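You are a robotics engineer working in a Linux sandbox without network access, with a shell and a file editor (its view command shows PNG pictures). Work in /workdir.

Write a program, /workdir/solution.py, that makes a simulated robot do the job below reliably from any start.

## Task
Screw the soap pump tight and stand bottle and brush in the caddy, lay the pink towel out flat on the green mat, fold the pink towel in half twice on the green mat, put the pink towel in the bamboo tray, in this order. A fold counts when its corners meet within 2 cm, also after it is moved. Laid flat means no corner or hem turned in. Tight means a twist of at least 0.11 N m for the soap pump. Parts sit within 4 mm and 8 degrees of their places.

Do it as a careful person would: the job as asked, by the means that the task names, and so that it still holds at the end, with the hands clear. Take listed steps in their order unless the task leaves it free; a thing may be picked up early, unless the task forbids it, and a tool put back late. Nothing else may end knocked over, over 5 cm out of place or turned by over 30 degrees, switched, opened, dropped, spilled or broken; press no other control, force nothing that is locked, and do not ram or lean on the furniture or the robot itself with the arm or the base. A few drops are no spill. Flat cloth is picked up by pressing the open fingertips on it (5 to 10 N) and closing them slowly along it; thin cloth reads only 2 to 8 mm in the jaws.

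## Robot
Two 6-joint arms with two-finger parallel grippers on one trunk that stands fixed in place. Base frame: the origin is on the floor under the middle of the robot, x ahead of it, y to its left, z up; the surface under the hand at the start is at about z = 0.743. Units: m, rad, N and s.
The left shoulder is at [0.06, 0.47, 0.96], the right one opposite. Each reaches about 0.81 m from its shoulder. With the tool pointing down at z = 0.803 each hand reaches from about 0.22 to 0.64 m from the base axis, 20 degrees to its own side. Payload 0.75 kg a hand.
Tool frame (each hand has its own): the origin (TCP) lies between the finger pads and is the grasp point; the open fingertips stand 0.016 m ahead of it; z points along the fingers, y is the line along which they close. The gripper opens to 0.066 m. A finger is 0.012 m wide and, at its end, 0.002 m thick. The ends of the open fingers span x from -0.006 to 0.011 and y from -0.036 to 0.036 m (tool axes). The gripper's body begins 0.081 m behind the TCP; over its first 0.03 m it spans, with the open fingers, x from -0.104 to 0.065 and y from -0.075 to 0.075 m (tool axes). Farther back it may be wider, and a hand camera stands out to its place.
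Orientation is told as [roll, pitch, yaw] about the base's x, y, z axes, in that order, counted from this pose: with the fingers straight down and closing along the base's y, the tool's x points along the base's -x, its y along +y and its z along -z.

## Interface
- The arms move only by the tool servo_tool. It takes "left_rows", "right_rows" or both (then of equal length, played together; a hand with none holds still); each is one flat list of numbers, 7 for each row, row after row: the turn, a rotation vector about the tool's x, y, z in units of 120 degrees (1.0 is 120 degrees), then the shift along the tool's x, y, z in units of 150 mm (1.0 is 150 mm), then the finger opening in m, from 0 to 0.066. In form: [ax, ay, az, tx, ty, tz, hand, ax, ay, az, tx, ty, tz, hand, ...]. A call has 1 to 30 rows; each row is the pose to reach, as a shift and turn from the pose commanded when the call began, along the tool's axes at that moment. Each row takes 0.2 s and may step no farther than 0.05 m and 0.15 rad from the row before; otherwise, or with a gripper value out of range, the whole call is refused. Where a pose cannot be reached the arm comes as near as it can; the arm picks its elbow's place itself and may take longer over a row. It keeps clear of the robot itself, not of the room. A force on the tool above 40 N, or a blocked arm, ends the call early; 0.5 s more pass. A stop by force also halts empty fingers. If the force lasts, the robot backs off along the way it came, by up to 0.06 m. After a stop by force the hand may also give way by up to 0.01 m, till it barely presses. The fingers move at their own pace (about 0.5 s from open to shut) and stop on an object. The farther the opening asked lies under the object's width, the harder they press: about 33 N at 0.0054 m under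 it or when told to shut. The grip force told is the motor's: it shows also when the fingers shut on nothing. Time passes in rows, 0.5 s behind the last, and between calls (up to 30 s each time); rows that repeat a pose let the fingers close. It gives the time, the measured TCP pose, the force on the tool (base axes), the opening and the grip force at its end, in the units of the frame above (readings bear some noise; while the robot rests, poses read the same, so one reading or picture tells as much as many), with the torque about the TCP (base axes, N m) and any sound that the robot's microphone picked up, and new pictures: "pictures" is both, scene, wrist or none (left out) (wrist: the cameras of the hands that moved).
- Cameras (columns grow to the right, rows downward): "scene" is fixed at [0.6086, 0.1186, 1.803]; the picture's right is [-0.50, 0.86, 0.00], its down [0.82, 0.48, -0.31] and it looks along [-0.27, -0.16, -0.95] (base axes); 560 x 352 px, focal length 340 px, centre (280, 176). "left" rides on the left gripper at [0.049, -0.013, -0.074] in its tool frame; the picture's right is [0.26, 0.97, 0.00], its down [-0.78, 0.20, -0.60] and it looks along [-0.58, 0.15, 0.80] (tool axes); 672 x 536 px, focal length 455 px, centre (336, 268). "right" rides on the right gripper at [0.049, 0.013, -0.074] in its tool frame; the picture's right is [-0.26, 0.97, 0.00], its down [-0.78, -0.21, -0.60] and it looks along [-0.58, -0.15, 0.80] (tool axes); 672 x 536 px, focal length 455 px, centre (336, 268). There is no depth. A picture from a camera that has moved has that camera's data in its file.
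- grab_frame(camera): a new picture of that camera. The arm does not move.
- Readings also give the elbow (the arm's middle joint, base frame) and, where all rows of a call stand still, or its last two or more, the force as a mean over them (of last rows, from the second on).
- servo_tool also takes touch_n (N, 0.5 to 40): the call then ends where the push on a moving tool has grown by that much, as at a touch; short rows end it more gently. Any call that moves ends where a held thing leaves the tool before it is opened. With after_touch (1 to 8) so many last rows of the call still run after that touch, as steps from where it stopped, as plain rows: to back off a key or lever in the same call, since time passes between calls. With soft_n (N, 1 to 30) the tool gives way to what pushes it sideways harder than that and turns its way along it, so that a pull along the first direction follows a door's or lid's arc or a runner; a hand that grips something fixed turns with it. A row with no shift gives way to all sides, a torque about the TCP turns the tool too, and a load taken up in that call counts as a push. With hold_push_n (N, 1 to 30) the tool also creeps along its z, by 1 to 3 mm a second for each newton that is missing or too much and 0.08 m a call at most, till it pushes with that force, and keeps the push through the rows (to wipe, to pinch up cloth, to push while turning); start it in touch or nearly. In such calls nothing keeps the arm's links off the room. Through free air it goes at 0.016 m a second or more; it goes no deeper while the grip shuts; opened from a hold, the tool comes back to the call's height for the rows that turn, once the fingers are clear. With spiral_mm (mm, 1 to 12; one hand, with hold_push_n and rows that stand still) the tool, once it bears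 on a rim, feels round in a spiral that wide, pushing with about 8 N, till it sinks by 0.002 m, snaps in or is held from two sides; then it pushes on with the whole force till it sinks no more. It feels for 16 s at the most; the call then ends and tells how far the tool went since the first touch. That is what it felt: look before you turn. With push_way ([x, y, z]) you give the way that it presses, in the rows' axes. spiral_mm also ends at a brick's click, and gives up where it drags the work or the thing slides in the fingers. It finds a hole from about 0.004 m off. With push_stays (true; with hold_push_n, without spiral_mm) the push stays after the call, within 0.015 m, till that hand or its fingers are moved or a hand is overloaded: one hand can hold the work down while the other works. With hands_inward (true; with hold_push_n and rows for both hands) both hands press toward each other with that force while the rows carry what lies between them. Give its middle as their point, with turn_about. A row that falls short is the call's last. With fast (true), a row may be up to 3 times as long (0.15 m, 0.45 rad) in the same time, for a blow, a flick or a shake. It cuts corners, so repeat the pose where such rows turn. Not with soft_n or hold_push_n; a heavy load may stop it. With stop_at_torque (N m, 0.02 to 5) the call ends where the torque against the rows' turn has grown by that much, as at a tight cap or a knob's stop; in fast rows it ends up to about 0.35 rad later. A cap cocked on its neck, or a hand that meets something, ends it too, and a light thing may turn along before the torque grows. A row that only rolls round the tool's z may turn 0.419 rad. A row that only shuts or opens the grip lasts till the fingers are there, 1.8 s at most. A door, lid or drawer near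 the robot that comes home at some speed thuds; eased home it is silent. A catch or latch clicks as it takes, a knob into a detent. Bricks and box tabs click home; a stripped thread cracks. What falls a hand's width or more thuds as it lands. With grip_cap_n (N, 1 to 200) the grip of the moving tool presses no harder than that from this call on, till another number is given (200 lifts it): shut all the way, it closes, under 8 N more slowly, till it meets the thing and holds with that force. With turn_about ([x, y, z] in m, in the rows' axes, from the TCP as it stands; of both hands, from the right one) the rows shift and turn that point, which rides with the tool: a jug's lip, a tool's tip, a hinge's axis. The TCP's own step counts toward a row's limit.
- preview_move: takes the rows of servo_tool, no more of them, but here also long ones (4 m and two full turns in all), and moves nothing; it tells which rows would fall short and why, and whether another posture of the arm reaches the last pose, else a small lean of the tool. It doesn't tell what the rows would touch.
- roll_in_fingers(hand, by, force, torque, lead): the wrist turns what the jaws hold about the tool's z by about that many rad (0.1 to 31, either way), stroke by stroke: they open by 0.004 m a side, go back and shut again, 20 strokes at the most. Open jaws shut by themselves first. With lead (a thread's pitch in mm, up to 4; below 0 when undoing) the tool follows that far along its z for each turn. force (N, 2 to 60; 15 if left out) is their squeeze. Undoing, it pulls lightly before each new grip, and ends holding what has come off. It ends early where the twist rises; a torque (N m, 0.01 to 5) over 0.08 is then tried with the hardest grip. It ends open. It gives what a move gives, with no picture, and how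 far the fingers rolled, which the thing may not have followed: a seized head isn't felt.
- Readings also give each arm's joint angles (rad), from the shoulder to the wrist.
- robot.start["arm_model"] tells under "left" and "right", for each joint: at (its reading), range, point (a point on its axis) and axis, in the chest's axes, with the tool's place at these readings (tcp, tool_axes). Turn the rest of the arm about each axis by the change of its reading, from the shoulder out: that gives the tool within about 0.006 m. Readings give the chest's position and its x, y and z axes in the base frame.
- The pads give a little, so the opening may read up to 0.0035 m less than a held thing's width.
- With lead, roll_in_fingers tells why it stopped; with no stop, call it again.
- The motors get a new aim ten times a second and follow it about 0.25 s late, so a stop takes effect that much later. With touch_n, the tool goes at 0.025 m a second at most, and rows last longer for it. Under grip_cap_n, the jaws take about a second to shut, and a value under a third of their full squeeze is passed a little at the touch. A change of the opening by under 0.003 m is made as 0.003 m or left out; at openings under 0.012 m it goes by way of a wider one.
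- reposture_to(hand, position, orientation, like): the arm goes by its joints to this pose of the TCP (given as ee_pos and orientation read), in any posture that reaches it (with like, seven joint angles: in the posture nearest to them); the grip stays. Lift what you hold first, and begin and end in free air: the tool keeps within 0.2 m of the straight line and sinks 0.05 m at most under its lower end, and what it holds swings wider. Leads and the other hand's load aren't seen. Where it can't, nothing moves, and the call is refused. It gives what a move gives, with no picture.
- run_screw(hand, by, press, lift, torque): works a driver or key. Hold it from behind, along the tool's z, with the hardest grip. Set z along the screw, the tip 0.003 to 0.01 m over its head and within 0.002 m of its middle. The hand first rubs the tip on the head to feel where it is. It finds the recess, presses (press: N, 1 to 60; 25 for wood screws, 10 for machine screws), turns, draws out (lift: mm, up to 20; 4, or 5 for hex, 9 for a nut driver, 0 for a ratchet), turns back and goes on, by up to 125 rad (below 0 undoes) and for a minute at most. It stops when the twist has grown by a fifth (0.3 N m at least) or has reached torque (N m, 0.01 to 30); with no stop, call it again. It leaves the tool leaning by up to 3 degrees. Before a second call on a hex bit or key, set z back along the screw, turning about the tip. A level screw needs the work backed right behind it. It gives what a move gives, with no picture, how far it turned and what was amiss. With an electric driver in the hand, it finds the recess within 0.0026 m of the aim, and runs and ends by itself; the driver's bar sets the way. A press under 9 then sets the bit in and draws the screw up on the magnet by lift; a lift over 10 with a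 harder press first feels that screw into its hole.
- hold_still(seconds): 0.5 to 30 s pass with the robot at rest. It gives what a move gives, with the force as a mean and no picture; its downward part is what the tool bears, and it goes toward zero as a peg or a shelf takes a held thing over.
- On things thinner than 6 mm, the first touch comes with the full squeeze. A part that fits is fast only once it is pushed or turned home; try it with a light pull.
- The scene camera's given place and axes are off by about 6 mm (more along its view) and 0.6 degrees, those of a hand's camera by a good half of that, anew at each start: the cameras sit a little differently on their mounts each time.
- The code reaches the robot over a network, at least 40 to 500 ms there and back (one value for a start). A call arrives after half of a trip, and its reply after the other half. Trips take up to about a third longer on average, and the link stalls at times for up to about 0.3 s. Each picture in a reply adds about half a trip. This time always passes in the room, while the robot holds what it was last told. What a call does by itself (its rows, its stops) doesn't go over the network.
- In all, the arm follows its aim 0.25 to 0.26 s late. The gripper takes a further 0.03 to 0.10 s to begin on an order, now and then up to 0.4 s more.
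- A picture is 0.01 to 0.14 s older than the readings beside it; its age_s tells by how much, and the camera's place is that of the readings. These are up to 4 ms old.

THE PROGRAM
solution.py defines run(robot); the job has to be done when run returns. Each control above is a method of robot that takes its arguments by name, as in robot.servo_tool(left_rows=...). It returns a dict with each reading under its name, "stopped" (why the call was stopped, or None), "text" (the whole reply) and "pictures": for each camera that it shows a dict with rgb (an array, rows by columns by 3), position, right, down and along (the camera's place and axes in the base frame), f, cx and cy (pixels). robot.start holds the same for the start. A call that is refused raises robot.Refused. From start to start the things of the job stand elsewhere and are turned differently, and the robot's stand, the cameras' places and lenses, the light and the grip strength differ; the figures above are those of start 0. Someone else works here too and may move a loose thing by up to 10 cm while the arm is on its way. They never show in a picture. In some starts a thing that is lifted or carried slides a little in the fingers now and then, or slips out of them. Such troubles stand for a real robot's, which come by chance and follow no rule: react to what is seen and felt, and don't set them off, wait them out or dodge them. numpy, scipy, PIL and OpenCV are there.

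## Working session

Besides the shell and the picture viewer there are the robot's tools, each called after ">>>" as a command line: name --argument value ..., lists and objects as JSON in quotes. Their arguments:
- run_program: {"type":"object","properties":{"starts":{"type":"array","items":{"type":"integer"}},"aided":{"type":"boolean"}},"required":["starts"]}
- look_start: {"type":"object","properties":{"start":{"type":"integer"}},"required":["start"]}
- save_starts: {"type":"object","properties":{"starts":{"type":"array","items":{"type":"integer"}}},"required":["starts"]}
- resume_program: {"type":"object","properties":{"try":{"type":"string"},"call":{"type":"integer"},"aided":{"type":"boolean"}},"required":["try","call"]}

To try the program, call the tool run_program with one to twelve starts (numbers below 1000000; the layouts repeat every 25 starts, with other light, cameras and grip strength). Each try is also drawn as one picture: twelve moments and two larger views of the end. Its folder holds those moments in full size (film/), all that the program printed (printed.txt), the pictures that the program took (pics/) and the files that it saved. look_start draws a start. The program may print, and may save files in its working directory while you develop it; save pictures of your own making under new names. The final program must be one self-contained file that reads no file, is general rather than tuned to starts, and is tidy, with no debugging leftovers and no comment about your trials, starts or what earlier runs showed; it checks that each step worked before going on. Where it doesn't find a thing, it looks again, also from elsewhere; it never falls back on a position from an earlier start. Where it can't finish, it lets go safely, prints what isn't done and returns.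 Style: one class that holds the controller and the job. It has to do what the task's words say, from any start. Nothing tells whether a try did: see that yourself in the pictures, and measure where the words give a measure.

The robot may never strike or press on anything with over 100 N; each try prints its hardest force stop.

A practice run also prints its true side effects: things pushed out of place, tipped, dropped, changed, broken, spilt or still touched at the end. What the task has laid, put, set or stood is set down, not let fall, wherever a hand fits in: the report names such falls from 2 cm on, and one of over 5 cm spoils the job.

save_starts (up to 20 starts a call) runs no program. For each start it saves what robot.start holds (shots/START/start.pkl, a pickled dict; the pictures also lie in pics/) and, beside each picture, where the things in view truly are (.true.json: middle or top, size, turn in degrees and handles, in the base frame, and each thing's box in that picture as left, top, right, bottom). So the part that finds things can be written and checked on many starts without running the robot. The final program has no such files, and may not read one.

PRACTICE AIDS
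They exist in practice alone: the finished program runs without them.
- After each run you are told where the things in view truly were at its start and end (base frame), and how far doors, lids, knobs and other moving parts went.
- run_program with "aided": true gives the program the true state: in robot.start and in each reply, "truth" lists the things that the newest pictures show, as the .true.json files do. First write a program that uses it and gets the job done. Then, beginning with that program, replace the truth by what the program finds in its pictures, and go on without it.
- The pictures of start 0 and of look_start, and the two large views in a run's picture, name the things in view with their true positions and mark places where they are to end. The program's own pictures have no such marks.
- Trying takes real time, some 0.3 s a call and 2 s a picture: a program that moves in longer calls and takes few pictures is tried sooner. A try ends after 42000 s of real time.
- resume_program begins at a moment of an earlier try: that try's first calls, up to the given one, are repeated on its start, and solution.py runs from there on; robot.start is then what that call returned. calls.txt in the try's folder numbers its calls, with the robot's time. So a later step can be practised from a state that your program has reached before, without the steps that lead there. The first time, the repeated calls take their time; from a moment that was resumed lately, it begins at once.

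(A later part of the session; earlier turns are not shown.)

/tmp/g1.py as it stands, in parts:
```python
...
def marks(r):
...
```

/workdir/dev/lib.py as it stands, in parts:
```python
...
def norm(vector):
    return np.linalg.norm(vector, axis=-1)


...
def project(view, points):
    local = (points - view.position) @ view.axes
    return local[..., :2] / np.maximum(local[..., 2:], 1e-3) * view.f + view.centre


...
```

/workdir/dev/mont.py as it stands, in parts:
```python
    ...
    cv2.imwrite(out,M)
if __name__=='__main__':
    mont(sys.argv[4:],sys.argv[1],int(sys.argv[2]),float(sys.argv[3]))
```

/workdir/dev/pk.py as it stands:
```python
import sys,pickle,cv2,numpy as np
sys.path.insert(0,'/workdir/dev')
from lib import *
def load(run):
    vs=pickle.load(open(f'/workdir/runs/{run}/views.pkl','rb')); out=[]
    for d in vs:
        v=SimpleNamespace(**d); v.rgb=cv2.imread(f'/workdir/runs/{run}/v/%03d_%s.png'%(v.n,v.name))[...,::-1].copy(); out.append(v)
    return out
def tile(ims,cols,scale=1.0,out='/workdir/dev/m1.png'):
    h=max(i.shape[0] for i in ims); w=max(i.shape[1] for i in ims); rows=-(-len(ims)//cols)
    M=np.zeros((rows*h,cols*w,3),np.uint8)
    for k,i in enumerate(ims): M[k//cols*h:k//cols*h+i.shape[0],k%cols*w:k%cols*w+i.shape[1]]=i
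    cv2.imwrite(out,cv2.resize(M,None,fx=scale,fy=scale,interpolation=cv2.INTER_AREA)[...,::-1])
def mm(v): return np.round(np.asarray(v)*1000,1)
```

```bash
cd /workdir/dev && cat src/c_cloth.py; cat src/z_run.py
```

```text
# ---------------------------------------------------------------- the towel in pictures

def finger_mask(view):
    """The part of a hand camera's picture that its own fingers hide."""
    mask = np.zeros(view.rgb.shape[:2], np.uint8)
    if view.name != "scene":
        for edges in finger_edges(view.opening).reshape(2, 3, 2, 3):
            ends = project(view.mount, edges)
            far = ends[:, 0] + 2000 * unit(ends[:, 1] - ends[:, 0])
            cv2.fillConvexPoly(mask, cv2.convexHull(np.int32([ends[0, 0], ends[2, 0], far[0], far[2]])), 1)
    return cv2.dilate(mask, np.ones((13, 13), np.uint8)) > 0


def pink_mask(view):
    bright, red, blue = colours(view.rgb, view.white)
    pink = (red > 0.12) & (red + blue > 0.14) & (blue > -0.12) & (bright * np.expm1(red) > 0.05)
    return (opened(pink, 3) > 0) & ~finger_mask(view)


def cloth_map(views, z):
    """Two maps of the table: where the towel is, and where it surely is not. Later views overrule earlier ones."""
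    cloth, bare = np.zeros((2,) + GRID.shape[:2], bool)
    for view in views:
        pixels = project(view, GRID + z * UP)
        pink = pink_mask(view)
        bright = colours(view.rgb, view.white)[0]
        clear = ((green_mask(view.rgb, view.white) > 0) | (bright > 0.5)) & ~finger_mask(view)
        known = cv2.morphologyEx((clear | pink).astype(np.uint8), cv2.MORPH_CLOSE, np.ones((7, 7), np.uint8))
        known = within(pink, pixels) & (sample(known.astype(np.float32), pixels) > 0.99)
        pink = sample(pink.astype(np.float32), pixels) > 0.5
        cloth, bare = np.where(known, pink, cloth), np.where(known, ~pink, bare)
    parts = blobs(cloth, 150)
    if not parts:
        raise RuntimeError("the towel is not in view")
    return binary_fill_holes(parts[0]), bare


def cloth_tip(cloth, direction, near=None):
    """The point of the cloth that lies farthest in a direction, and the way from it into the cloth."""
    points = GRID[cloth]
    if near is not None:
        points = points[norm(points[:, :2] - near[:2]) < 0.06]
    if len(points) < 50:
        raise RuntimeError("the towel's corner is not in view")
    for _ in range(2):
        tip = points[np.argsort(points @ direction)[-3:]].mean(0)
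        direction = unit(tip - points[norm(points - tip) < 0.035].mean(0))
        points = points[norm(points - tip) < 0.05]
    return tip, -direction


def edge_strength(view, start, direction, z):
    """How clearly an edge runs across the cloth from a point, about in a direction."""
    image = np.log(cv2.GaussianBlur(view.rgb.sum(2, dtype=np.float32), (0, 0), 0.6) + 10)
    inside = cv2.erode(pink_mask(view).astype(np.uint8), np.ones((5, 5), np.uint8)).astype(np.float32)
    best = 0.0
    for angle in heading(direction) + np.radians(np.arange(-14, 15)):
        pixels = project(view, at_height(start, z) + np.arange(0.015, 0.06, 0.002)[:, None, None] * level(angle)
                         + np.arange(-0.008, 0.0081, 0.002)[:, None] * level(angle + np.pi / 2))
        bends = np.diff(sample(image, pixels), 2) * sample(inside, pixels).min(1, keepdims=True)
        best = max(best, np.abs(np.median(bends, 0)).max())
    return best


def top_flap(view, middle):
    """Of a towel laid down by two opposite corners: the side on which the upper flap's tip lies, and that tip.

    The upper flap's edge runs on across the lower one from the notch between the two tips."""
    cloth = cloth_map([view], MAT_Z + LAYER)[0]
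    tips = {hand: cloth_tip(cloth & (SIDE[hand] * (GRID[..., 1] - middle) > 0), level(np.pi - 0.35 * SIDE[hand]))[0]
            for hand in HANDS}
    rim = GRID[tuple(np.int32(outline(cloth)).T[::-1])]
    span = tips["left"] - tips["right"]
    share, depth = (rim - tips["right"]) @ span / (span @ span), (rim - tips["right"]) @ np.cross(unit(span), UP)
    notch = rim[np.argmax(np.where((share > 0.2) & (share < 0.8) & (depth < 0.11), depth, -1))]
    hand = max(HANDS, key=lambda hand: edge_strength(view, notch, notch - tips[hand], MAT_Z + LAYER))
    return hand, tips[hand]


def sheet_of(cloth):
    """The smallest rectangle round the cloth: its pose and size, and the cloth's own corners in it."""
    points = GRID[cloth] + MAT_Z * UP
    axes = about_z(wrap(np.radians(cv2.minAreaRect(np.float32(points[:, :2]))[2]), np.pi / 2))
    local = points @ axes
    low, high = np.percentile(local, [0.5, 99.5], axis=0)
    corners = {(i, k): points[np.argsort(local @ [i, k, 0])[-3:]].mean(0) for i in (-1, 1) for k in (-1, 1)}
    return SimpleNamespace(middle=axes @ (low + high) / 2, axes=axes, size=(high - low)[:2] / 0.99 + CELL,
                           corners=corners, points=points, area=len(points) * CELL ** 2)


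def corner_angle(sheet, corner):
    """The angle between the cloth's two edges at a corner."""
    distance = norm(sheet.points - sheet.corners[corner])
    return np.sum((distance > 0.04) & (distance < 0.08)) * CELL ** 2 / ((0.08 ** 2 - 0.04 ** 2) / 2)


def has_open_edge(sheet, side):
    """Whether a whole long edge with two free corners lies within reach on the near (-1) or far (1) side."""
    length = norm(sheet.corners[side, 1] - sheet.corners[side, -1])
    return (sheet.area > 0.58 * TOWEL.prod() and abs(length - TOWEL[1] + 0.015) < 0.035
            and all(1.25 < corner_angle(sheet, (side, k)) < 2.0 and sheet.corners[side, k][0] > 0.22 for k in (-1, 1)))


def lies_flat(sheet):
    """Whether the cloth shows the towel's full size, with four sharp corners."""
    gaps = [norm(corner - sheet.middle - sheet.axes @ [i * TOWEL[0] / 2, k * TOWEL[1] / 2, 0])
            for (i, k), corner in sheet.corners.items()]
    return sheet.area > 0.975 * TOWEL.prod() and max(gaps) < 0.016


def stack_corner(view, guess, ways):
    """Near a guess, between hems that face two ways: the corner of the top layer, and that of all layers together.

    Seen from the top layer outward, its hem is the first place where the picture darkens sharply."""
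    steps = np.arange(-0.08, 0.06, 0.0005)
    pixels = project(view, guess + steps[:, None, None] * ways[0] + steps[:, None] * ways[1])
    shade = np.log(sample(view.rgb.sum(2, dtype=np.float32), pixels) + 10)
    bare = sample(pink_mask(view).astype(np.float32), pixels) < 0.5
    if bare[40:70, 40:70].mean() > 0.3 or bare[-30:, -30:].mean() < 0.7:
        raise RuntimeError("the towel's corner is not where it should be")
    hems = []
    for shade, bare in ((shade.T, bare.T), (shade, bare)):
        fall = np.maximum(-gaussian_filter(shade, (3, 1.3), order=(0, 1)), 0)
        sharp = fall - (np.roll(fall, 5, 1) + np.roll(fall, -5, 1)) / 2 > 0.016
        last = np.argmax(bare & (steps > -0.05), 1)
        hems.append(steps[[np.minimum(np.argmax((sharp | bare) & (steps > -0.05), 1) + 2, last), last]])
    corners = np.full((2, 2), -0.025)
    for k in (0, 1) * 3:
        along = steps - corners[0, 1 - k]
        for layer, band in enumerate((np.abs(along + 0.015) < 0.01, np.abs(along + 0.024) < 0.012)):
            places, reach = hems[k][layer, band], along[band]
            half = len(places) // 2
            slant = np.median((places[-half:] - places[:half]) / (reach[-half:] - reach[:half]))
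            corners[layer, k] = np.clip(np.median(places - np.clip(slant, -0.2, 0.2) * reach), -0.04, 0.055)
    return guess + corners[0] @ ways, guess + corners.max(0) @ ways


def corner_spread(view, top, outer, ways):
    """The greatest distance between the top layer's corner and those that stand out from under it."""
    steps = np.arange(-0.035, 0.015, 0.0005)
    points = outer + steps[:, None, None] * ways[0] + steps[:, None] * ways[1]
    points = points[sample(pink_mask(view).astype(np.float32), project(view, points)) > 0.5]
    tips = np.array([top] + [points[np.argsort(points @ (level(angle)[:2] @ ways))[-5:]].mean(0)
                             for angle in np.radians([20, 45, 70])])
    return norm(tips[:, None] - tips).max()


def creased_share(view, corner, ways):
    """How much of the top of the folded towel, inward from a corner, shows a hem or a sharp crease."""
    steps = np.arange(0.02, 0.1, 0.001)
    pixels = project(view, corner - steps[:, None, None] * ways[0] - steps[:, None] * ways[1])
    shade = np.log(sample(view.rgb.sum(2, dtype=np.float32), pixels) + 10)
    hidden = (sample(finger_mask(view).astype(np.float32), pixels) > 0) | ~within(view.rgb, pixels)
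    return np.mean((gaussian_gradient_magnitude(shade, 1) > 0.02) & ~binary_dilation(hidden, iterations=4))


def lowest_ray(view):
    """The line of sight to the lowest point of the hanging towel."""
    parts = blobs(pink_mask(view), 500)
    if not parts:
        raise RuntimeError("the towel slipped from the fingers")
    ray = unit(rays(view, outline(parts[0])))
    return view.position, unit(ray[np.argsort(ray[:, 2])[:8]].mean(0))


def hanging_middle(view, tip, way, height):
    """The hanging towel's tip, shifted across a way of approach toward the middle of the cloth within a height over it."""
    ray = rays(view, np.argwhere(pink_mask(view))[::7, ::-1])
    offsets = view.position + ray * ((tip - view.position) @ way / (ray @ way))[:, None] - tip
    across = np.cross(way, UP)
    aside = np.r_[0, offsets[(offsets[:, 2] < height) & (norm(offsets) < 0.07)] @ across]
    return tip + np.clip(aside.mean(), -0.016, 0.016) * across


def meeting_point(lines, weights):
    """The point nearest to several lines, each given as (origin, direction)."""
    across = [weight * (np.eye(3) - np.outer(way, way)) for (_, way), weight in zip(lines, weights)]
    return np.linalg.solve(sum(across), sum(matrix @ origin for matrix, (origin, _) in zip(across, lines)))


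def run(robot):
    Job(robot).work()
```

```bash
cd /workdir/dev && cat > /tmp/z1.py <<'E'
import sys; sys.path.insert(0,'/tmp')
from g1 import *
S=np.sqrt(.5)
rows=[]
for r in sorted(glob.glob('/workdir/runs/%s_*'%sys.argv[1])):
    M=marks(r); order=None; opt=None
    for i,m in enumerate(M):
        if m[0]=='order': order=ast.literal_eval(m[2])
        if m[0]=='OPT': opt=ast.literal_eval(m[2])
        if m[0]=='before':
            seq={}
            for x in M[i:]:
                if x[0] in('before','shut','lifted','hanging','over','moved','VIEWS','gripview','hangview','leftview') and x[0] not in seq: seq[x[0]]=x
                if x[0] in('VIEWS','RETRY') or (x[0]=='OPT'): break
            if opt[0]: continue
            mx=lambda C:np.linalg.norm(C[:,None,:2]-C[:,:2],axis=2).max()
            if 'moved' not in seq: print(r[-3:],opt,'aborted',list(seq), seq.get('gripview',[0,0,0])[2]); continue
            R0=np.array([[-S,-S,0],[S,-S,0],[0,0,1]]); R1=np.array([[S,-S,0],[S,S,0],[0,0,1]])
            g=lambda k,R,ref:(seq[k][2][order]-seq[ref][3]['right'])@R.T
            B,Sh,O,E=g('before',R0,'shut'),g('shut',R0,'shut'),g('over',R1,'over'),g('moved',R1,'over')
            p=lambda C:' '.join('%3.0f,%3.0f'%tuple(c[:2]) for c in C)
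            V=ast.literal_eval(seq['VIEWS'][2]) if 'VIEWS' in seq else [0]*8
            rows.append((r[-3:],opt[1:],mx(B),mx(Sh),mx(O),mx(E),seq['hanging'][4]['right'],p(B),p(Sh),p(O),p(E),V[5:],seq['gripview'][2]))
for x in sorted(rows,key=lambda x:(x[1][0],x[1][3],x[1][1],x[1][2])):
    print(x[0],x[1],'%2.0f %2.0f %2.0f ->%2.0f w%.1f'%x[2:7],'|',x[7],'|',x[10],'|',np.round(x[11],2).tolist(),x[12])
O=np.array([x[1] for x in rows]); E=np.array([x[5] for x in rows]); B=np.array([x[2] for x in rows])
print(len(rows),'ok',(E<=20).mean())
for k,n in enumerate(['depth','high','drag','firm']):
    for v in np.unique(O[:,k]):
        s=O[:,k]==v; print(n,v,s.sum(),'B %.1f E med %.1f mean %.1f ok %.2f'%(B[s].mean(),np.median(E[s]),E[s].mean(),(E[s]<=20).mean()))
E
python3 /tmp/z1.py 038
```

```text
Traceback (most recent call last):
  File "/tmp/z1.py", line 22, in <module>
    V=ast.literal_eval(seq['VIEWS'][2]) if 'VIEWS' in seq else [0]*8
      ~~~~~~~~~~~~~~~~^^^^^^^^^^^^^^^^^
ValueError: malformed node or string on line 1: <ast.Call object at 0x7efe2ad42310>
```

```bash
cd /workdir && grep -nE "tw width|twist|FAILED|FILLED|RETRY" runs/038_start805/log.txt | head -50 | cut -c1-220; echo; grep -nE "tw width|twist|FAILED|FILLED" runs/038_start760/log.txt | head -30 | cut -c1-220; grep -n "def twist" -A75 dev/src/m_things.py
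```

```text
24:[127.2] RETRY RuntimeError('the soap bottle is not where it was') ['screw_on_pump', 'put_on_pump', 'hold_bottle']
60:[260.6] tw width 31.4 [0.27, 0.28, 0.12] 20.9
61:[260.6] twist 0.10 [312.2  30.3 864.7] 31.4 room 3.28 
63:[264.1] tw width 31.4 [-0.09, 0.09, 0.05] 21.0
64:[264.1] twist 0.06 [312.2  30.4 863. ] 31.4 room 0.60 
66:[274.4] tw width 31.4 [-0.09, -0.15, 0.05] 21.1
67:[274.4] twist 0.06 [312.4  30.2 864.8] 31.4 room 3.60 
69:[278.1] tw width 31.4 [-0.18, -0.08, 0.01] 20.8
70:[278.1] twist 0.02 [313.1  29.5 863.3] 31.4 room 0.60 
72:[288.0] tw width 31.4 [0.26, 0.17, 0.1] 20.7
73:[288.0] twist 0.08 [311.5  30.9 865.3] 31.4 room 3.59 
75:[291.6] tw width 31.4 [0.31, 0.19, 0.1] 21.1
76:[291.6] twist 0.08 [313.4  30.  863.7] 31.4 room 0.60 
78:[301.3] tw width 31.4 [0.34, 0.32, 0.09] 21.4
79:[301.3] twist 0.06 [311.3  30.5 865. ] 31.4 room 3.59 
81:[304.9] tw width 31.4 [0.05, 0.06, 0.11] 20.8
82:[304.9] twist 0.11 [313.2  29.8 863.1] 31.4 room 0.60 
84:[305.8] tw width 31.4 [0.02, 0.06, 0.17] 21.0
85:[305.8] twist 0.17 [313.1  29.8 863. ] 31.4 room 0.45 
87:[306.7] tw width 31.4 [0.0, 0.06, 0.25] 21.0
88:[306.7] twist 0.25 [313.   29.7 863. ] 31.4 room 0.30 
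90:[307.5] tw width 31.0 [0.2, 0.19, 0.14] 19.8
91:[307.5] twist 0.13 [313.2  29.3 862.8] 31.0 room 0.15 
93:[308.4] tw width 30.7 [0.19, 0.04, 0.23] 20.0
94:[308.4] twist 0.21 [313.1  29.3 862.6] 30.7 room 0.00 
96:[318.0] tw width 30.7 [0.33, 0.03, 0.47] 20.6
97:[318.0] twist 0.44 [313.2  29.6 865.4] 30.7 room 3.00 
134:[409.5] FILLED
200:[597.5] RETRY RuntimeError('the corners of the folded towel lie 32 mm apart') ['put_towel_away', 'fold_across', 'fold_across']
327:[955.4] RETRY RuntimeError('the lowest layer stayed') ['put_towel_away', 'stow', 'transfer']
392:[1162.0] RETRY RuntimeError('the corners of the folded towel lie 22 mm apart') ['put_towel_away', 'fold_across', 'fold_across']
495:[1465.7] RETRY RuntimeError('the lowest layer stayed') ['put_towel_away', 'stow', 'transfer']
587:[1754.8] RETRY RuntimeError('again') ['put_towel_away', 'stow']
713:[2189.2] RETRY RuntimeError('again') ['put_towel_away', 'stow']
819:[2509.6] RETRY RuntimeError('the lowest layer stayed') ['put_towel_away', 'stow', 'transfer']
918:[2897.1] RETRY RuntimeError('the corners of the first fold do not meet') ['put_towel_away', 'fold_long', 'fold_long']

38:[166.1] tw width 31.3 [0.43, 0.21, 0.01] 26.2
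39:[166.1] twist 0.03 [312.1  30.2 867.2] 31.3 room 3.25 
41:[169.9] tw width 31.3 [0.06, 0.03, 0.05] 25.9
42:[169.9] twist 0.05 [312.8  30.  865.7] 31.3 room 0.60 
44:[179.9] tw width 31.3 [0.2, 0.05, 0.05] 25.8
45:[179.9] twist 0.06 [311.7  30.5 863. ] 31.3 room 3.60 
47:[183.8] tw width 31.3 [-0.18, -0.12, 0.05] 26.3
48:[183.8] twist 0.04 [311.9  30.6 861.8] 31.3 room 0.60 
50:[193.7] tw width 31.3 [0.38, 0.26, 0.06] 25.6
51:[193.7] twist 0.08 [311.8  30.5 864. ] 31.3 room 3.59 
53:[197.7] tw width 31.3 [0.18, 0.14, -0.01] 26.0
54:[197.7] twist -0.00 [311.4  30.5 862.6] 31.3 room 0.60 
56:[207.6] tw width 31.3 [0.25, 0.1, 0.03] 25.9
57:[207.6] twist 0.04 [312.1  30.4 863.4] 31.3 room 3.59 
59:[211.5] tw width 31.3 [-0.01, -0.09, 0.16] 25.6
60:[211.5] twist 0.16 [311.2  30.4 862. ] 31.3 room 0.60 
62:[212.8] tw width 31.3 [0.07, 0.09, 0.18] 26.0
63:[212.8] twist 0.19 [311.7  30.2 861.9] 31.3 room 0.45 
65:[214.2] tw width 31.3 [0.29, 0.08, 0.18] 26.3
66:[214.2] twist 0.19 [311.5  30.4 861.8] 31.3 room 0.30 
68:[215.3] tw width 31.6 [0.02, -0.04, 0.3] 26.0
69:[215.3] twist 0.30 [312.   30.2 861.5] 31.6 room 0.15 
71:[216.5] tw width 30.9 [0.08, -0.07, 0.3] 24.5
72:[216.5] twist 0.30 [311.9  30.1 861.4] 30.9 room 0.00 
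109:[323.2] FILLED
390:    def twist(self):
391-        """The torque with which the pump's collar resists being turned on."""
392-        if not -0.005 < self.width("left") - PUMP.width < 0.002:
393-            raise RuntimeError("the fingers are not on the soap pump's collar")
394-        axes = forward(self.arm["left"].links, self.read_joints("left"))[1]
395-        self.say("twist %.2f" % (-axes[:, 2] @ self.reading["left_ft_torque"]), mm(self.pose("left")[0]), mm(self.width("left")), "room %.2f" % self.roll_room("left")[1], (self.reading["stopped"] or "")[:70]); self.truth_line(PUMP, BOTTLE)
396-        return -axes[:, 2] @ self.reading["left_ft_torque"]
397-
398-    def tighten(self, collar):
399-        """Screws the seated pump tight: in long strokes while it runs freely, then in small steps until it resists.
400-
401-        The hand goes back by half turns, which keep the nozzle between its fingers."""
402-        if norm(self.goal("left")[1][:2, 2]) > 0.05:
403-            self.regrip_collar(collar, 0.0)
404-        free_steps, last = 0, 0.0
405-        for _ in range(50):
406-            if self.roll_room("left")[1] < 0.15 + 0.5 * (free_steps > 0):
407-                self.regrip_collar(collar, np.pi)
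408-                free_steps = min(free_steps, 0)
409-            if free_steps > 0:
410-                stopped = self.roll("left", self.roll_room("left")[1] - 0.6, 0.2, stop_at_torque=0.12)[1]
411-                free_steps = -3 if stopped else 0
412-            else:
413-                self.roll("left", 0.15)
414-            twist = self.twist()
415-            if min(twist, last) > TIGHT or (twist > 2 * TIGHT and last > TIGHT / 2):
416-                return
417-            free_steps, last = free_steps + (twist < TIGHT / 2), twist
418-        raise RuntimeError("the soap pump does not get tight")
419-
420-    def screw_on_pump(self):
421-        if DISPENSER.name in self.things:
422-            self.set_upright(DISPENSER)
423-            self.take_dispenser()
424-            self.cargo = None
425-            self.hold_bottle(DISPENSER)
426-            rim = self.foot() + SCREWED + 0.004 * UP
427-        else:
428-            self.put_on_pump()
429-            self.cargo = None
430-            rim = self.foot() - 0.002 * UP
431-        self.state("on")
432-        self.tighten(rim + COLLAR_GRIP * UP)
433-        self.let_go()
434-        self.release_bottle()
435-
436-    def in_hole(self, shape, caddy):
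437-        return placed(self.things[caddy.name], HOLES[shape.name] - 0.026 * UP), np.eye(3)
438-
439-    def stand_in_caddy(self, shape, caddy):
440-        def grips(pose):
441-            return self.upright_grips(shape, [pose[0], self.in_hole(shape, caddy)[0] + 0.002 * UP], (0.055, 0.006), 0.05)
442-
443-        self.locate(caddy)
444-        self.set_upright(shape)
445-        if shape is BRUSH:
446-            self.take(shape, lambda pose: grips(pose)[0], 0.05, 25, 0.06)
447-            axes = grips(self.things[shape.name])[1][1]
448-        else:
449-            self.take_dispenser()
450-            out = self.outward("left", self.in_hole(shape, caddy)[0])
451-            axes = tool_axes(out + wrap(heading(self.things[caddy.name][1][:, 1]) - out, np.pi))
452-        self.seat(caddy, HOLES[shape.name], axes, 0.026, 0.003, 0.03)
453-        self.let_go()
454-        place = self.in_hole(shape, caddy)
455-        pose, quality = fit_outline(self.look("left"), shape, place, CLOSE_BY)
456-        self.seen(shape, pose, quality, place)
457-        if quality < 0.5 or norm(pose[0] - place[0]) > 0.012:
458-            raise RuntimeError(f"the {shape.name} does not stand in the caddy")
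459-
460-    def fill_caddy(self):
461-        scene = self.look("scene")
462-        for shape in (CADDY, BOTTLE, BRUSH, PUMP):
463-            self.notice(scene, shape)
464-        self.persist(self.recover, self.screw_on_pump)
465-        self.steps_done = 1
```

```bash
cd /workdir/dev && sed -i "s/V=ast.literal_eval(seq\['VIEWS'\]\[2\])/V=eval(seq['VIEWS'][2])/" /tmp/z1.py && python3 /tmp/z1.py 038
```

```text
907 [0, 0.031, 0.016, 0.012, 1.0] aborted ['before', 'shut', 'lifted', 'gripview'] 291 26273
760 [0.031, 0.004, 0, 0.4]  8 15 13 ->16 w9.9 |  30, -2  30,  1  35,  4  28, -0 |  24,-11  23, -1  29,  4  22,  4 | [17.2, 18.6, 0.01] 244 10006
900 [0.031, 0.004, 0, 0.4] 11 19 19 ->10 w7.9 |  27,  8  23, -2  27,  8  24,  3 |  27, 14  21, 11  25, 15  17, 11 | [13.5, 11.5, 0.0] 137 5046
900 [0.031, 0.004, 0, 0.4] 16 21 37 ->15 w8.6 |  28, -3  28,  9  29,  3  22, 12 |  20, -1  20,  7  22,  8  11, 12 | [17.5, 17.4, 0.03] 556 4522
902 [0.031, 0.004, 0, 0.4]  9  7  4 -> 8 w9.0 |  35, -6  37,  1  39, -3  30, -3 |  12, -3  14,  2  19, -0  17,  2 | [6.1, 3.6, 0.04] 89 2740
760 [0.031, 0.004, 0.012, 0.4] 15  9 24 ->17 w7.8 |  20, -3  23, -8  31,  4  20, -3 |  11, 11  14, 10  24, 13   7, 12 | [18.1, 19.2, 0.01] 126 3276
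900 [0.031, 0.004, 0.012, 0.4] 13  8  9 ->14 w6.9 |  23,  7  21,  3  21,  1  23, -6 |  21, 16  15, 12  10, 12  18,  2 | [15.8, 17.0, 0.0] 354 2905
908 [0.031, 0.004, 0.012, 0.4] 16 18 22 ->16 w8.0 |  16, -4  21, -4  26,  7  18, -7 |  12,  7  13,  6  22, 15  11,  3 | [19.8, 18.0, 0.01] 575 4623
903 [0.031, 0.016, 0, 0.4]  5 11 14 ->11 w8.6 |  28,  1  27, -2  30,  2  26,  0 |  17, 12  15,  7  19,  8  14,  1 | [12.8, 11.7, 0.01] 160 2275
900 [0.031, 0.016, 0.012, 0.4] 12 12 188 ->198 w6.6 |  17,  2  14,  5  16, 12  16,  0 | -113,-135   5, 14   8, 21  19,  5 | [2.8, 3.9, 0.01] 282 1943
908 [0.031, 0.016, 0.012, 0.4] 22  7 12 ->10 w7.3 |  19,-10  20, -8  26, 11  23, -2 |   7, 14  12,  9  16, 14  11,  5 | [10.5, 10.8, 0.01] 145 2300
919 [0.031, 0.016, 0.012, 0.4] 16 23 31 ->19 w7.0 |  23, -9  23,-12  23,  1  16,  2 |  14,  9  16, -0  17, 12   8, 18 | [19.5, 21.6, 0.01] 400 1913
902 [0.031, 0.004, 0, 1.0] 11  5  6 -> 9 w7.4 |  20,-11  18, -5  26, -1  18, -6 |   2, -5   1, -8  10, -7  10,-10 | [3.2, 5.8, 0.13] 204 798
908 [0.031, 0.004, 0, 1.0] 12 12 16 ->19 w8.0 |  21, -2  25, -3  25,  3  14,  1 |  12,-12  18, -0  20,  5  11,  4 | [16.2, 19.0, 0.05] 274 4675
919 [0.031, 0.004, 0, 1.0] 12 18 35 ->21 w6.3 |  16,  7  20, -0  21,  9  10,  7 |   6, 12  12,  8  14, 10  -7,  9 | [25.2, 24.2, 0.02] 472 1356
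901 [0.031, 0.004, 0.012, 1.0] 11 10 10 ->14 w6.6 |  19,  3  16, 11  23,  5  18, -0 |  13, -1   9,  5  18, -3  15, -7 | [6.9, 6.5, 0.01] 160 2021
904 [0.031, 0.004, 0.012, 1.0] 15 13 340 ->348 w6.2 |  11,-11  11,-10  14,  3   7, -5 |  -0,  5   5,  7 -316, 95 -340,-37 | [5.9, 5.7, 0.18] 456 70
907 [0.031, 0.004, 0.012, 1.0] 10  8  6 ->12 w7.0 |  23, -3  23, -2  23,  5  20, -4 |  10, 13  13,  5  11, 13  16,  3 | [2.8, 2.8, 0.03] 411 2002
907 [0.031, 0.004, 0.012, 1.0] 11 16 19 -> 9 w8.7 |  28, -5  28,  0  31,  4  21,  2 |  21,  8  21,  9  22,  8  13,  8 | [12.4, 10.2, 0.03] 510 3756
805 [0.031, 0.016, 0, 1.0] 12 12 11 ->19 w10.6 |  25,  6  32,  4  30,  9  25, -2 |  15, 12  21, 15  20, 21  21,  2 | [17.7, 22.8, 0.01] 592 4430
903 [0.031, 0.016, 0, 1.0] 15 11 11 ->10 w8.1 |  22, 10  25, 14  29,  6  23, -1 |  15,  1  15,  8  23,  3  18, -2 | [12.5, 8.8, 0.02] 472 1442
919 [0.031, 0.016, 0, 1.0] 10 11 15 ->10 w8.5 |  29, -8  27, -1  29,  1  22, -6 |  17, 19  21, 19  23, 17  19,  9 | [8.8, 7.6, 0.03] 68 3399
900 [0.031, 0.016, 0.012, 1.0]  7  6  7 -> 9 w7.6 |  29,  4  29, -0  29,  6  27, -1 |  23, 16  21, 18  16, 14  23, 10 | [7.5, 8.1, 0.02] 448 5111
909 [0.031, 0.016, 0.012, 1.0]  9 19 30 ->23 w8.5 |  27, -1  26, -5  28, -1  22, -8 |  18, 19  15, 11  19, 10   1,  4 | [22.0, 28.0, 0.03] 126 6207
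902 [0.039, 0.004, 0, 0.4] 13 13  8 -> 8 w8.0 |  38,-11  38, -5  41,  2  35, -7 |  10,  0  16,  3  15,  7  17,  3 | [2.6, 2.0, 0.08] 365 6558
904 [0.039, 0.004, 0, 0.4] 16 28 38 ->19 w8.4 |  31, -8  29,  2  29, -3  23,  6 |  20, 18  18, 20  13, 22   6, 31 | [21.4, 21.3, 0.0] 73 3055
906 [0.039, 0.004, 0, 0.4]  9  9  6 ->13 w8.3 |  38,-10  39, -8  37, -1  34, -5 |  12, 12  17,  4  13,  8  15, -0 | [5.4, 6.9, 0.06] 276 3571
909 [0.039, 0.004, 0, 0.4]  9 16 17 ->14 w7.5 |  32,  1  34, -2  33,  6  29, -2 |  16, -2  22, -3  24,  7  19, 11 | [15.6, 23.6, 0.01] 537 8079
901 [0.039, 0.004, 0.012, 0.4]  5 18 13 ->10 w9.6 |  40, -2  38, -1  42, -1  41, -5 |  23,  6  22, 10  27, 12  31,  5 | [3.6, 1.9, 0.01] 438 8497
903 [0.039, 0.004, 0.012, 0.4] 16 11 11 ->30 w8.3 |  31,-13  34,-13  39,  0  34, -8 |   5,-24  11,-12  17,  3  16,-10 | [11.5, 16.6, 0.01] 255 926
906 [0.039, 0.004, 0.012, 0.4] 11 12 24 ->15 w8.6 |  29, -1  34, -2  37,  4  30, -5 |  13,  5  19,  5  21, 12   8,  5 | [21.9, 16.7, 0.01] 540 5534
760 [0.039, 0.016, 0, 0.4] 32 22 138 ->137 w7.5 |  17,-19  16,-17  34,  7  30, -2 | -109,-44  -5, -5  17, 11  23, -8 | [15.4, 23.9, 0.01] 578 4047
903 [0.039, 0.016, 0, 0.4] 19 16 17 ->15 w8.1 |  33, -0  28,  3  24, 16  26,  4 |  21, 12  16, -0   8, 11  17, -1 | [9.3, 12.5, 0.04] 581 2700
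900 [0.039, 0.016, 0.012, 0.4] 14 18 151 ->151 w7.3 |  36, -6  37, -3  41,  8  34,  3 | -126, -0  23, 12  25,  5  15, 15 | [14.4, 14.1, 0.03] 209 5242
901 [0.039, 0.016, 0.012, 0.4] 14  8  6 ->20 w7.4 |  24, -8  25, -9  31,  3  27, -7 |   8, 12  12,  6  19, 10  22, -2 | [10.1, 15.3, 0.02] 66 1924
903 [0.039, 0.016, 0.012, 0.4] 16  3  3 ->10 w3.9 |  12, 11  15,  1  17,  0  12, -6 |   7,  8  14,  3  14,  2  11, -1 | [4.5, 4.3, 0.06] 78 520
904 [0.039, 0.016, 0.012, 0.4] 15 16 18 -> 7 w8.3 |  27, -8  27,-13  29,  2  24, -5 |  19, 24  23, 18  26, 23  21, 22 | [10.4, 5.0, 0.01] 605 5048
906 [0.039, 0.016, 0.012, 0.4] 11  9 13 ->19 w8.6 |  33,  8  34, -4  34,  1  31, -3 |   8, 14  22,  7  24,  5  23,  8 | [3.9, 5.8, 0.06] 410 4653
805 [0.039, 0.004, 0, 1.0] 13 14 25 ->28 w7.6 |  34,  8  22, 13  30, 15  25,  4 |  24, -4  11, 10  16, 23  15, 14 | [23.4, 30.7, 0.01] 519 2991
909 [0.039, 0.004, 0, 1.0]  6  8 13 -> 6 w8.2 |  37,  1  36,  2  36,  1  32, -2 |  18, 21  19, 18  21, 17  18, 15 | [2.1, 2.0, 0.01] 441 5431
760 [0.039, 0.004, 0.012, 1.0] 13 15 14 ->17 w8.2 |  30, -4  30, -4  39,  5  35, -2 |  19, 12  17, 16  27, 26  29, 14 | [10.4, 16.1, 0.0] 497 5628
805 [0.039, 0.004, 0.012, 1.0]  8 14 19 ->33 w9.2 |  31,  0  33, -3  31, -2  25, -1 |  24,-24  28,  5  26,  6  24,  8 | [22.4, 34.3, 0.04] 416 9741
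902 [0.039, 0.004, 0.012, 1.0]  9 13 12 ->28 w8.7 |  24,  0  32,  1  33,  4  26,  2 |  10,-23  20, -7  21, -1  19,  3 | [9.3, 13.7, 0.1] 573 3485
901 [0.039, 0.016, 0, 1.0] 18 12 12 ->17 w7.7 |   5,  4  12,-12  22,  4  14, -8 |  -2,  7   3, -0  13,  9  11, -4 | [13.8, 14.7, 0.01] 309 410
902 [0.039, 0.016, 0, 1.0] 12 11 11 ->13 w8.3 |  26, -2  23,  1  23,  9  22, -2 |  13, -1   6,  3   2,  5   5, -1 | [10.0, 11.1, 0.01] 476 1317
906 [0.039, 0.016, 0, 1.0] 19 12 15 ->24 w9.9 |  29, 12  33,  1  39,  1  32, -6 |   8, 21  10, 14  23, 14  18, -1 | [19.6, 18.6, 0.0] 189 5376
907 [0.039, 0.016, 0, 1.0] 10  9  9 ->22 w8.3 |  22, 11  28,  4  31,  7  23,  3 |   9, 21  18, 10  25,  8  20,  1 | [8.7, 8.5, 0.03] 78 3152
908 [0.039, 0.016, 0, 1.0] 11 19 28 ->10 w7.5 |  31,  1  35, -3  41,  3  31, -2 |  20, 18  21, 12  22, 20  13, 16 | [15.9, 11.5, 0.01] 376 5993
919 [0.039, 0.016, 0, 1.0] 14  6  9 ->14 w8.5 |  23,-11  24, -9  28,  2  22, -8 |  12, 12  15,  4  16, 13  19,  0 | [9.5, 17.2, 0.03] 264 1573
805 [0.039, 0.016, 0.012, 1.0] 16 11 11 ->18 w9.2 |  25,  6  27, -1  37, 12  29, -1 |  18, 16  22,  5  27, 13  23, -1 | [20.5, 19.7, 0.01] 210 3503
805 [0.039, 0.016, 0.012, 1.0] 10 14 16 ->12 w8.9 |  37,  8  34,  6  34, 11  33,  1 |  27,  6  23, 13  23, 11  28,  3 | [6.5, 7.1, 0.02] 337 3187
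904 [0.039, 0.016, 0.012, 1.0] 14 13 17 ->22 w8.5 |  28,-19  28,-14  33, -6  26, -9 |  20,  5  21, 16  28, 25  21, 20 | [17.1, 25.9, 0.01] 300 6885
907 [0.039, 0.016, 0.012, 1.0] 16 12 25 ->19 w8.0 |  18,  8  20,  0  25, 15  14,  8 |  15, 13  11, 10   9, 24  -3, 17 | [26.8, 24.2, 0.03] 171 1965
909 [0.039, 0.016, 0.012, 1.0] 15 14 12 ->19 w8.2 |  26,  1  29, -6  34,  3  23, -7 |  11, 19  22,  2  21,  9  15,  2 | [14.1, 10.8, 0.04] 220 6119
53 ok 0.7358490566037735
depth 0.031 23 B 12.2 E med 14.4 mean 36.5 ok 0.83
depth 0.039 30 B 13.5 E med 17.7 mean 25.6 ok 0.67
high 0.004 26 B 11.5 E med 14.9 mean 28.8 ok 0.77
high 0.016 27 B 14.3 E med 18.4 mean 31.8 ok 0.70
drag 0.0 25 B 12.9 E med 14.4 mean 19.5 ok 0.80
drag 0.012 28 B 13.0 E med 17.7 mean 40.0 ok 0.68
firm 0.4 25 B 13.8 E med 15.1 mean 32.2 ok 0.80
firm 1.0 28 B 12.2 E med 17.7 mean 28.7 ok 0.68
```

```bash
cd /workdir && cat runs/037_start805/printed.txt; head -150 runs/037_start805/calls.txt | cut -c1-170 | sed -n 40,150p; ls runs/037_start805
```

```text
Attempt 1 to screw the soap pump tight failed: the fingers are not on the soap pump's collar.
Attempt 2 to screw the soap pump tight failed: the fingers are not on the soap pump's collar.
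Attempt 3 to screw the soap pump tight failed: the fingers are not on the soap pump's collar.
Attempt 1 to lay the towel out flat failed: the towel slipped from the fingers.
Attempt 2 to lay the towel out flat failed: row 1 steps farther than a row can; nothing moved.
The job is done.
40 52.4 s servo_tool
41 54.0 s servo_tool
42 55.4 s servo_tool
43 56.5 s servo_tool
44 59.1 s servo_tool
45 59.1 s grab_frame
46 61.6 s servo_tool
47 63.2 s servo_tool
48 63.2 s grab_frame
49 64.1 s servo_tool
50 64.1 s grab_frame
51 65.2 s servo_tool
52 66.7 s servo_tool
53 66.8 s grab_frame
54 67.6 s servo_tool
55 68.4 s servo_tool
56 70.9 s servo_tool
57 75.3 s servo_tool
58 76.1 s servo_tool
59 77.5 s servo_tool
60 79.0 s servo_tool
61 80.4 s servo_tool
62 81.5 s servo_tool
63 82.7 s servo_tool
64 82.8 s grab_frame
65 85.1 s servo_tool
66 86.7 s servo_tool
67 88.0 s servo_tool
68 88.1 s grab_frame
69 88.9 s servo_tool
70 89.7 s servo_tool
71 92.8 s servo_tool
72 96.2 s servo_tool
73 97.2 s servo_tool
74 98.3 s servo_tool
75 99.9 s servo_tool
76 101.2 s servo_tool
77 102.6 s servo_tool
78 105.2 s servo_tool
79 105.2 s grab_frame
80 109.2 s servo_tool
81 110.5 s servo_tool
82 110.6 s grab_frame
83 111.4 s servo_tool
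84 111.5 s grab_frame
85 112.3 s servo_tool
86 113.8 s servo_tool
87 113.9 s grab_frame
88 114.8 s servo_tool
89 115.6 s servo_tool
90 116.4 s servo_tool
91 117.1 s servo_tool
92 119.3 s servo_tool
93 124.8 s servo_tool
94 126.2 s servo_tool
95 126.3 s grab_frame
96 127.7 s servo_tool
97 127.7 s grab_frame
98 129.2 s servo_tool
99 129.9 s servo_tool
100 130.7 s servo_tool
101 131.5 s servo_tool
102 133.6 s servo_tool
103 137.4 s servo_tool
104 138.8 s servo_tool
105 138.8 s grab_frame
106 139.7 s servo_tool
107 139.7 s grab_frame
108 140.8 s servo_tool
109 141.6 s servo_tool
110 142.3 s servo_tool
111 143.1 s servo_tool
112 144.0 s servo_tool
113 144.8 s servo_tool
114 145.6 s servo_tool
115 146.6 s servo_tool
116 147.6 s servo_tool
117 147.6 s grab_frame
118 148.5 s servo_tool
119 148.6 s grab_frame
120 149.6 s servo_tool
121 150.4 s servo_tool
122 151.2 s servo_tool
123 151.9 s servo_tool
124 152.7 s servo_tool
125 153.4 s servo_tool
126 154.2 s servo_tool
127 155.2 s servo_tool
128 156.1 s servo_tool
129 157.1 s servo_tool
130 158.0 s servo_tool
131 158.1 s grab_frame
132 159.0 s servo_tool
133 159.7 s servo_tool
134 162.9 s servo_tool
135 164.2 s servo_tool
136 165.0 s servo_tool
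137 167.4 s servo_tool
138 168.1 s servo_tool
139 168.9 s servo_tool
140 170.9 s servo_tool
141 171.6 s servo_tool
142 172.4 s servo_tool
143 175.9 s servo_tool
144 177.3 s servo_tool
145 178.1 s servo_tool
146 180.4 s servo_tool
147 181.2 s servo_tool
148 183.2 s servo_tool
149 183.9 s servo_tool
150 184.7 s servo_tool
calls.txt
film
film.png
pics
printed.txt
solution.py
```

```bash
cd /workdir/dev && cat > /tmp/z2.py <<'E'
import sys; sys.path.insert(0,'/tmp'); sys.path.insert(0,'/workdir/dev')
from g1 import *
import pickle
rows=[]
for r in sorted(glob.glob('/workdir/runs/038_*')):
    M=marks(r); order=None; opt=None
    for i,m in enumerate(M):
        if m[0]=='order': order=ast.literal_eval(m[2])
        if m[0]=='OPT': opt=ast.literal_eval(m[2])
        if m[0]=='before':
            seq={}
            for x in M[i:]:
                if x[0] in('before','shut','lifted','hanging','over','moved','VIEWS','gripview','hangview','leftview') and x[0] not in seq: seq[x[0]]=x
                if x[0] in('VIEWS','RETRY') or (x[0]=='OPT'): break
            if opt[0] or 'VIEWS' not in seq: continue
            V=eval(seq['VIEWS'][2])
            d=dict(run=r.split('/')[-1],opt=opt[1:],V=V,C={k:seq[k][2][order]/1000 for k in ('before','shut','lifted','hanging','over','moved')},T={k:seq[k][3]['right']/1000 for k in ('before','shut','lifted','hanging','over','moved')},W=[seq[k][4]['right'] for k in ('shut','lifted','hanging','over')],
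              grip=int(seq['gripview'][2].split()[0]),hang=int(seq['hangview'][2]),left=int(seq['leftview'][2]) if 'leftview' in seq else None)
            C=d['C']['moved']; d['E']=1000*np.linalg.norm(C[:,None,:2]-C[:,:2],axis=2).max(); rows.append(d)
pickle.dump(rows,open('/tmp/rows038.pkl','wb'))
for k,d in sorted(enumerate(rows),key=lambda x:x[1]['E']):
    print(k,d['run'][-3:],'%.1f'%d['E'],d['W'],np.round(d['V'][5:],2).tolist(),d['V'][0],np.int32(d['C']['moved'][:,2]*1000-746).tolist())
E
python3 /tmp/z2.py
```

```text
47 909 6.4 [8.8, 8.8, 8.2, 6.8] [2.1, 2.0, 0.01] [446, 449] [8, 14, 22, 29]
32 904 7.3 [8.5, 8.5, 8.3, 6.7] [10.4, 5.0, 0.01] [610, 613, 614, 615] [10, 20, 26, 45]
19 902 7.6 [9.2, 9.0, 9.0, 8.0] [6.1, 3.6, 0.04] [94, 97, 98, 99] [3, 14, 19, 27]
21 902 8.1 [8.3, 8.3, 8.0, 6.9] [2.6, 2.0, 0.08] [370, 373, 374, 375] [4, 14, 21, 31]
13 900 8.9 [8.3, 8.3, 7.6, 6.3] [7.5, 8.1, 0.02] [453, 456, 457, 458] [6, 22, 30, 33]
40 907 9.2 [8.8, 8.8, 8.7, 7.5] [12.4, 10.2, 0.03] [515, 518, 519, 520] [14, 23, 29, 42]
20 902 9.4 [7.6, 7.6, 7.4, 6.7] [3.2, 5.8, 0.13] [209, 212, 213, 214] [3, 11, 17, 30]
9 900 9.8 [8.3, 8.3, 7.9, 5.6] [13.5, 11.5, 0.0] [142, 145, 146, 147] [10, 15, 25, 30]
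43 908 9.8 [7.7, 7.7, 7.5, 6.3] [15.9, 11.5, 0.01] [381, 384, 385, 386] [8, 12, 17, 29]
27 903 10.3 [8.3, 8.1, 8.1, 6.0] [12.5, 8.8, 0.02] [477, 480, 481, 482] [3, 14, 22, 26]
49 919 10.3 [8.8, 8.8, 8.5, 8.3] [8.8, 7.6, 0.03] [73, 76, 77, 78] [9, 19, 28, 36]
18 901 10.4 [10.1, 9.7, 9.6, 8.6] [3.6, 1.9, 0.01] [443, 446, 447, 448] [10, 13, 19, 25]
24 903 10.4 [4.2, 4.2, 3.9, 3.4] [4.5, 4.3, 0.06] [83, 86, 87, 88] [3, 15, 22, 34]
41 908 10.4 [8.0, 7.7, 7.3, 6.0] [10.5, 10.8, 0.01] [150, 153, 154, 155] [3, 14, 20, 30]
25 903 11.2 [8.6, 8.6, 8.6, 7.8] [12.8, 11.7, 0.01] [165, 168, 169, 170] [9, 19, 31, 40]
5 805 11.7 [9.2, 8.9, 8.9, 7.9] [6.5, 7.1, 0.02] [342, 345, 346, 347] [14, 24, 36, 40]
39 907 12.4 [7.5, 7.3, 7.0, 4.3] [2.8, 2.8, 0.03] [416, 419, 420, 421] [11, 17, 24, 28]
34 906 12.5 [8.3, 8.3, 8.3, 7.3] [5.4, 6.9, 0.06] [281, 284, 285, 286] [3, 13, 19, 23]
22 902 12.6 [8.5, 8.3, 8.3, 4.6] [10.0, 11.1, 0.01] [481, 484, 485, 486] [12, 20, 32, 35]
16 901 13.6 [6.8, 6.8, 6.6, 5.5] [6.9, 6.5, 0.01] [165, 168, 169, 170] [6, 20, 20, 32]
50 919 13.6 [8.8, 8.5, 8.5, 7.5] [9.5, 17.2, 0.03] [269, 272, 273, 274] [6, 16, 27, 31]
12 900 14.4 [7.3, 7.3, 6.9, 4.3] [15.8, 17.0, 0.0] [359, 362, 363, 364] [6, 12, 19, 20]
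48 909 14.4 [7.8, 7.8, 7.5, 6.1] [15.6, 23.6, 0.01] [542, 545] [10, 21, 27, 43]
36 906 14.6 [8.6, 8.6, 8.6, 7.3] [21.9, 16.7, 0.01] [545, 548, 549, 550] [3, 8, 11, 22]
28 903 15.1 [8.3, 8.3, 8.1, 6.5] [9.3, 12.5, 0.04] [586, 589, 590, 591] [3, 8, 21, 33]
14 900 15.3 [8.9, 8.9, 8.6, 6.9] [17.5, 17.4, 0.03] [561, 564, 565, 566] [14, 20, 31, 49]
44 908 16.0 [8.8, 8.8, 8.0, 6.7] [19.8, 18.0, 0.01] [580, 583, 584, 585] [8, 14, 18, 28]
1 760 16.1 [10.2, 10.2, 9.9, 8.5] [17.2, 18.6, 0.01] [249, 252, 253, 254] [3, 8, 13, 26]
2 760 16.8 [8.5, 8.5, 8.2, 7.1] [10.4, 16.1, 0.0] [502, 505, 506, 507] [3, 11, 14, 22]
0 760 17.0 [8.2, 8.2, 7.8, 7.1] [18.1, 19.2, 0.01] [131, 134, 135, 136] [3, 11, 26, 40]
17 901 17.1 [7.9, 7.8, 7.7, 6.9] [13.8, 14.7, 0.01] [314, 317, 318, 319] [3, 5, 11, 21]
4 805 18.4 [9.6, 9.6, 9.2, 7.9] [20.5, 19.7, 0.01] [215, 218, 219, 220] [9, 12, 24, 30]
35 906 18.7 [8.8, 8.6, 8.6, 7.3] [3.9, 5.8, 0.06] [415, 418, 419, 420] [9, 19, 28, 39]
38 907 18.9 [8.8, 8.8, 8.0, 7.0] [26.8, 24.2, 0.03] [176, 179, 180, 181] [8, 21, 37, 46]
42 908 19.0 [8.3, 8.3, 8.0, 6.7] [16.2, 19.0, 0.05] [279, 282, 283, 284] [3, 18, 23, 35]
29 904 19.0 [8.7, 8.7, 8.4, 4.4] [21.4, 21.3, 0.0] [78, 81, 82, 83] [10, 16, 29, 39]
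8 805 19.1 [10.9, 10.9, 10.6, 8.6] [17.7, 22.8, 0.01] [597, 600, 601, 602] [4, 8, 13, 23]
51 919 19.3 [29.5, 7.0, 7.0, 5.0] [19.5, 21.6, 0.01] [405, 408, 409, 410] [7, 16, 24, 36]
46 909 19.4 [8.8, 8.5, 8.2, 7.1] [14.1, 10.8, 0.04] [225, 228, 229, 230] [11, 18, 25, 32]
15 901 20.0 [7.5, 7.5, 7.4, 6.2] [10.1, 15.3, 0.02] [71, 74, 75, 76] [3, 16, 23, 19]
52 919 20.5 [6.5, 6.3, 6.3, 4.5] [25.2, 24.2, 0.02] [477, 480, 481, 482] [8, 16, 27, 47]
37 907 21.8 [8.7, 8.5, 8.3, 6.6] [8.7, 8.5, 0.03] [83, 86, 87, 88] [3, 4, 16, 22]
30 904 21.9 [8.8, 8.7, 8.5, 7.3] [17.1, 25.9, 0.01] [305, 308, 309, 310] [3, 14, 16, 31]
45 909 23.0 [8.8, 8.8, 8.5, 6.8] [22.0, 28.0, 0.03] [131, 134, 135, 136] [18, 28, 42, 51]
33 906 23.8 [10.1, 10.1, 9.9, 9.1] [19.6, 18.6, 0.0] [194, 197, 198, 199] [11, 16, 22, 22]
23 902 27.7 [9.0, 8.7, 8.7, 8.0] [9.3, 13.7, 0.1] [578, 581, 582, 583] [3, 11, 14, 27]
7 805 27.8 [8.3, 8.3, 7.6, 6.6] [23.4, 30.7, 0.01] [524, 527, 528, 529] [5, 14, 15, 28]
26 903 29.7 [8.6, 8.3, 8.3, 7.3] [11.5, 16.6, 0.01] [260, 263, 264, 265] [3, 4, 9, 18]
6 805 32.5 [30.0, 9.2, 9.2, 8.3] [22.4, 34.3, 0.04] [421, 424, 425, 426] [4, 22, 28, 36]
3 760 137.4 [8.2, 7.8, 7.5, 6.5] [15.4, 23.9, 0.01] [583, 586, 587, 588] [13, 4, 11, 13]
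10 900 151.4 [8.6, 8.6, 7.3, 5.0] [14.4, 14.1, 0.03] [214, 217, 218, 219] [2, 12, 16, 28]
11 900 197.6 [37.0, 6.6, 6.6, 5.0] [2.8, 3.9, 0.01] [287, 290, 291, 292] [4, 6, 10, 8]
31 904 347.8 [51.6, 6.3, 6.2, 3.6] [5.9, 5.7, 0.18] [461, 464, 465, 466] [23, 31, 0, -100]
```

```bash
cd /workdir/dev && cat > /tmp/z3.py <<'E'
import sys; sys.path.insert(0,'/workdir/dev')
from pk import *
rows=pickle.load(open('/tmp/rows038.pkl','rb'))
cache={}
def views(run):
    if run not in cache: cache[run]={d['n']:d for d in pickle.load(open(f'/workdir/runs/{run}/views.pkl','rb'))}
    return cache[run]
def view(run,n):
    v=SimpleNamespace(**views(run)[n]); v.rgb=cv2.imread(f'/workdir/runs/{run}/v/%03d_%s.png'%(v.n,v.name))[...,::-1].copy(); return v
COL=[(255,255,0),(0,255,255),(0,0,255),(0,255,0)]
def crop(v,C,c,R=.06,S=380,dots=True):
    p=project(v,c); r=int(R*v.f/np.linalg.norm(c-v.position)); s=S/(2*r)
    M=np.array([[s,0,S/2-s*p[0]],[0,s,S/2-s*p[1]]]); im=cv2.warpAffine(v.rgb,M,(S,S),flags=cv2.INTER_CUBIC)
    if dots:
      for q,col in zip(project(v,C),COL): cv2.circle(im,tuple(np.int32(M@np.r_[q,1]).tolist()),4,col,1)
    return im
if __name__=='__main__':
    ims=[]
    for k in map(int,sys.argv[1].split(',')):
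        d=rows[k]; C=d['C']['moved']; ns=(d['V'][0]+[None]*4)[:4]
        for n in ns:
            if n is None: ims.append(np.zeros((380,380,3),np.uint8)); continue
            im=crop(view(d['run'],n),C,np.median(C,0)); cv2.putText(im,'%d E%.0f'%(k,d['E']),(4,16),0,.6,(255,255,255),2); ims.append(im)
    tile(ims,4)
E
python3 /tmp/z3.py 37,26,23,10
```

```text
(no output)
```

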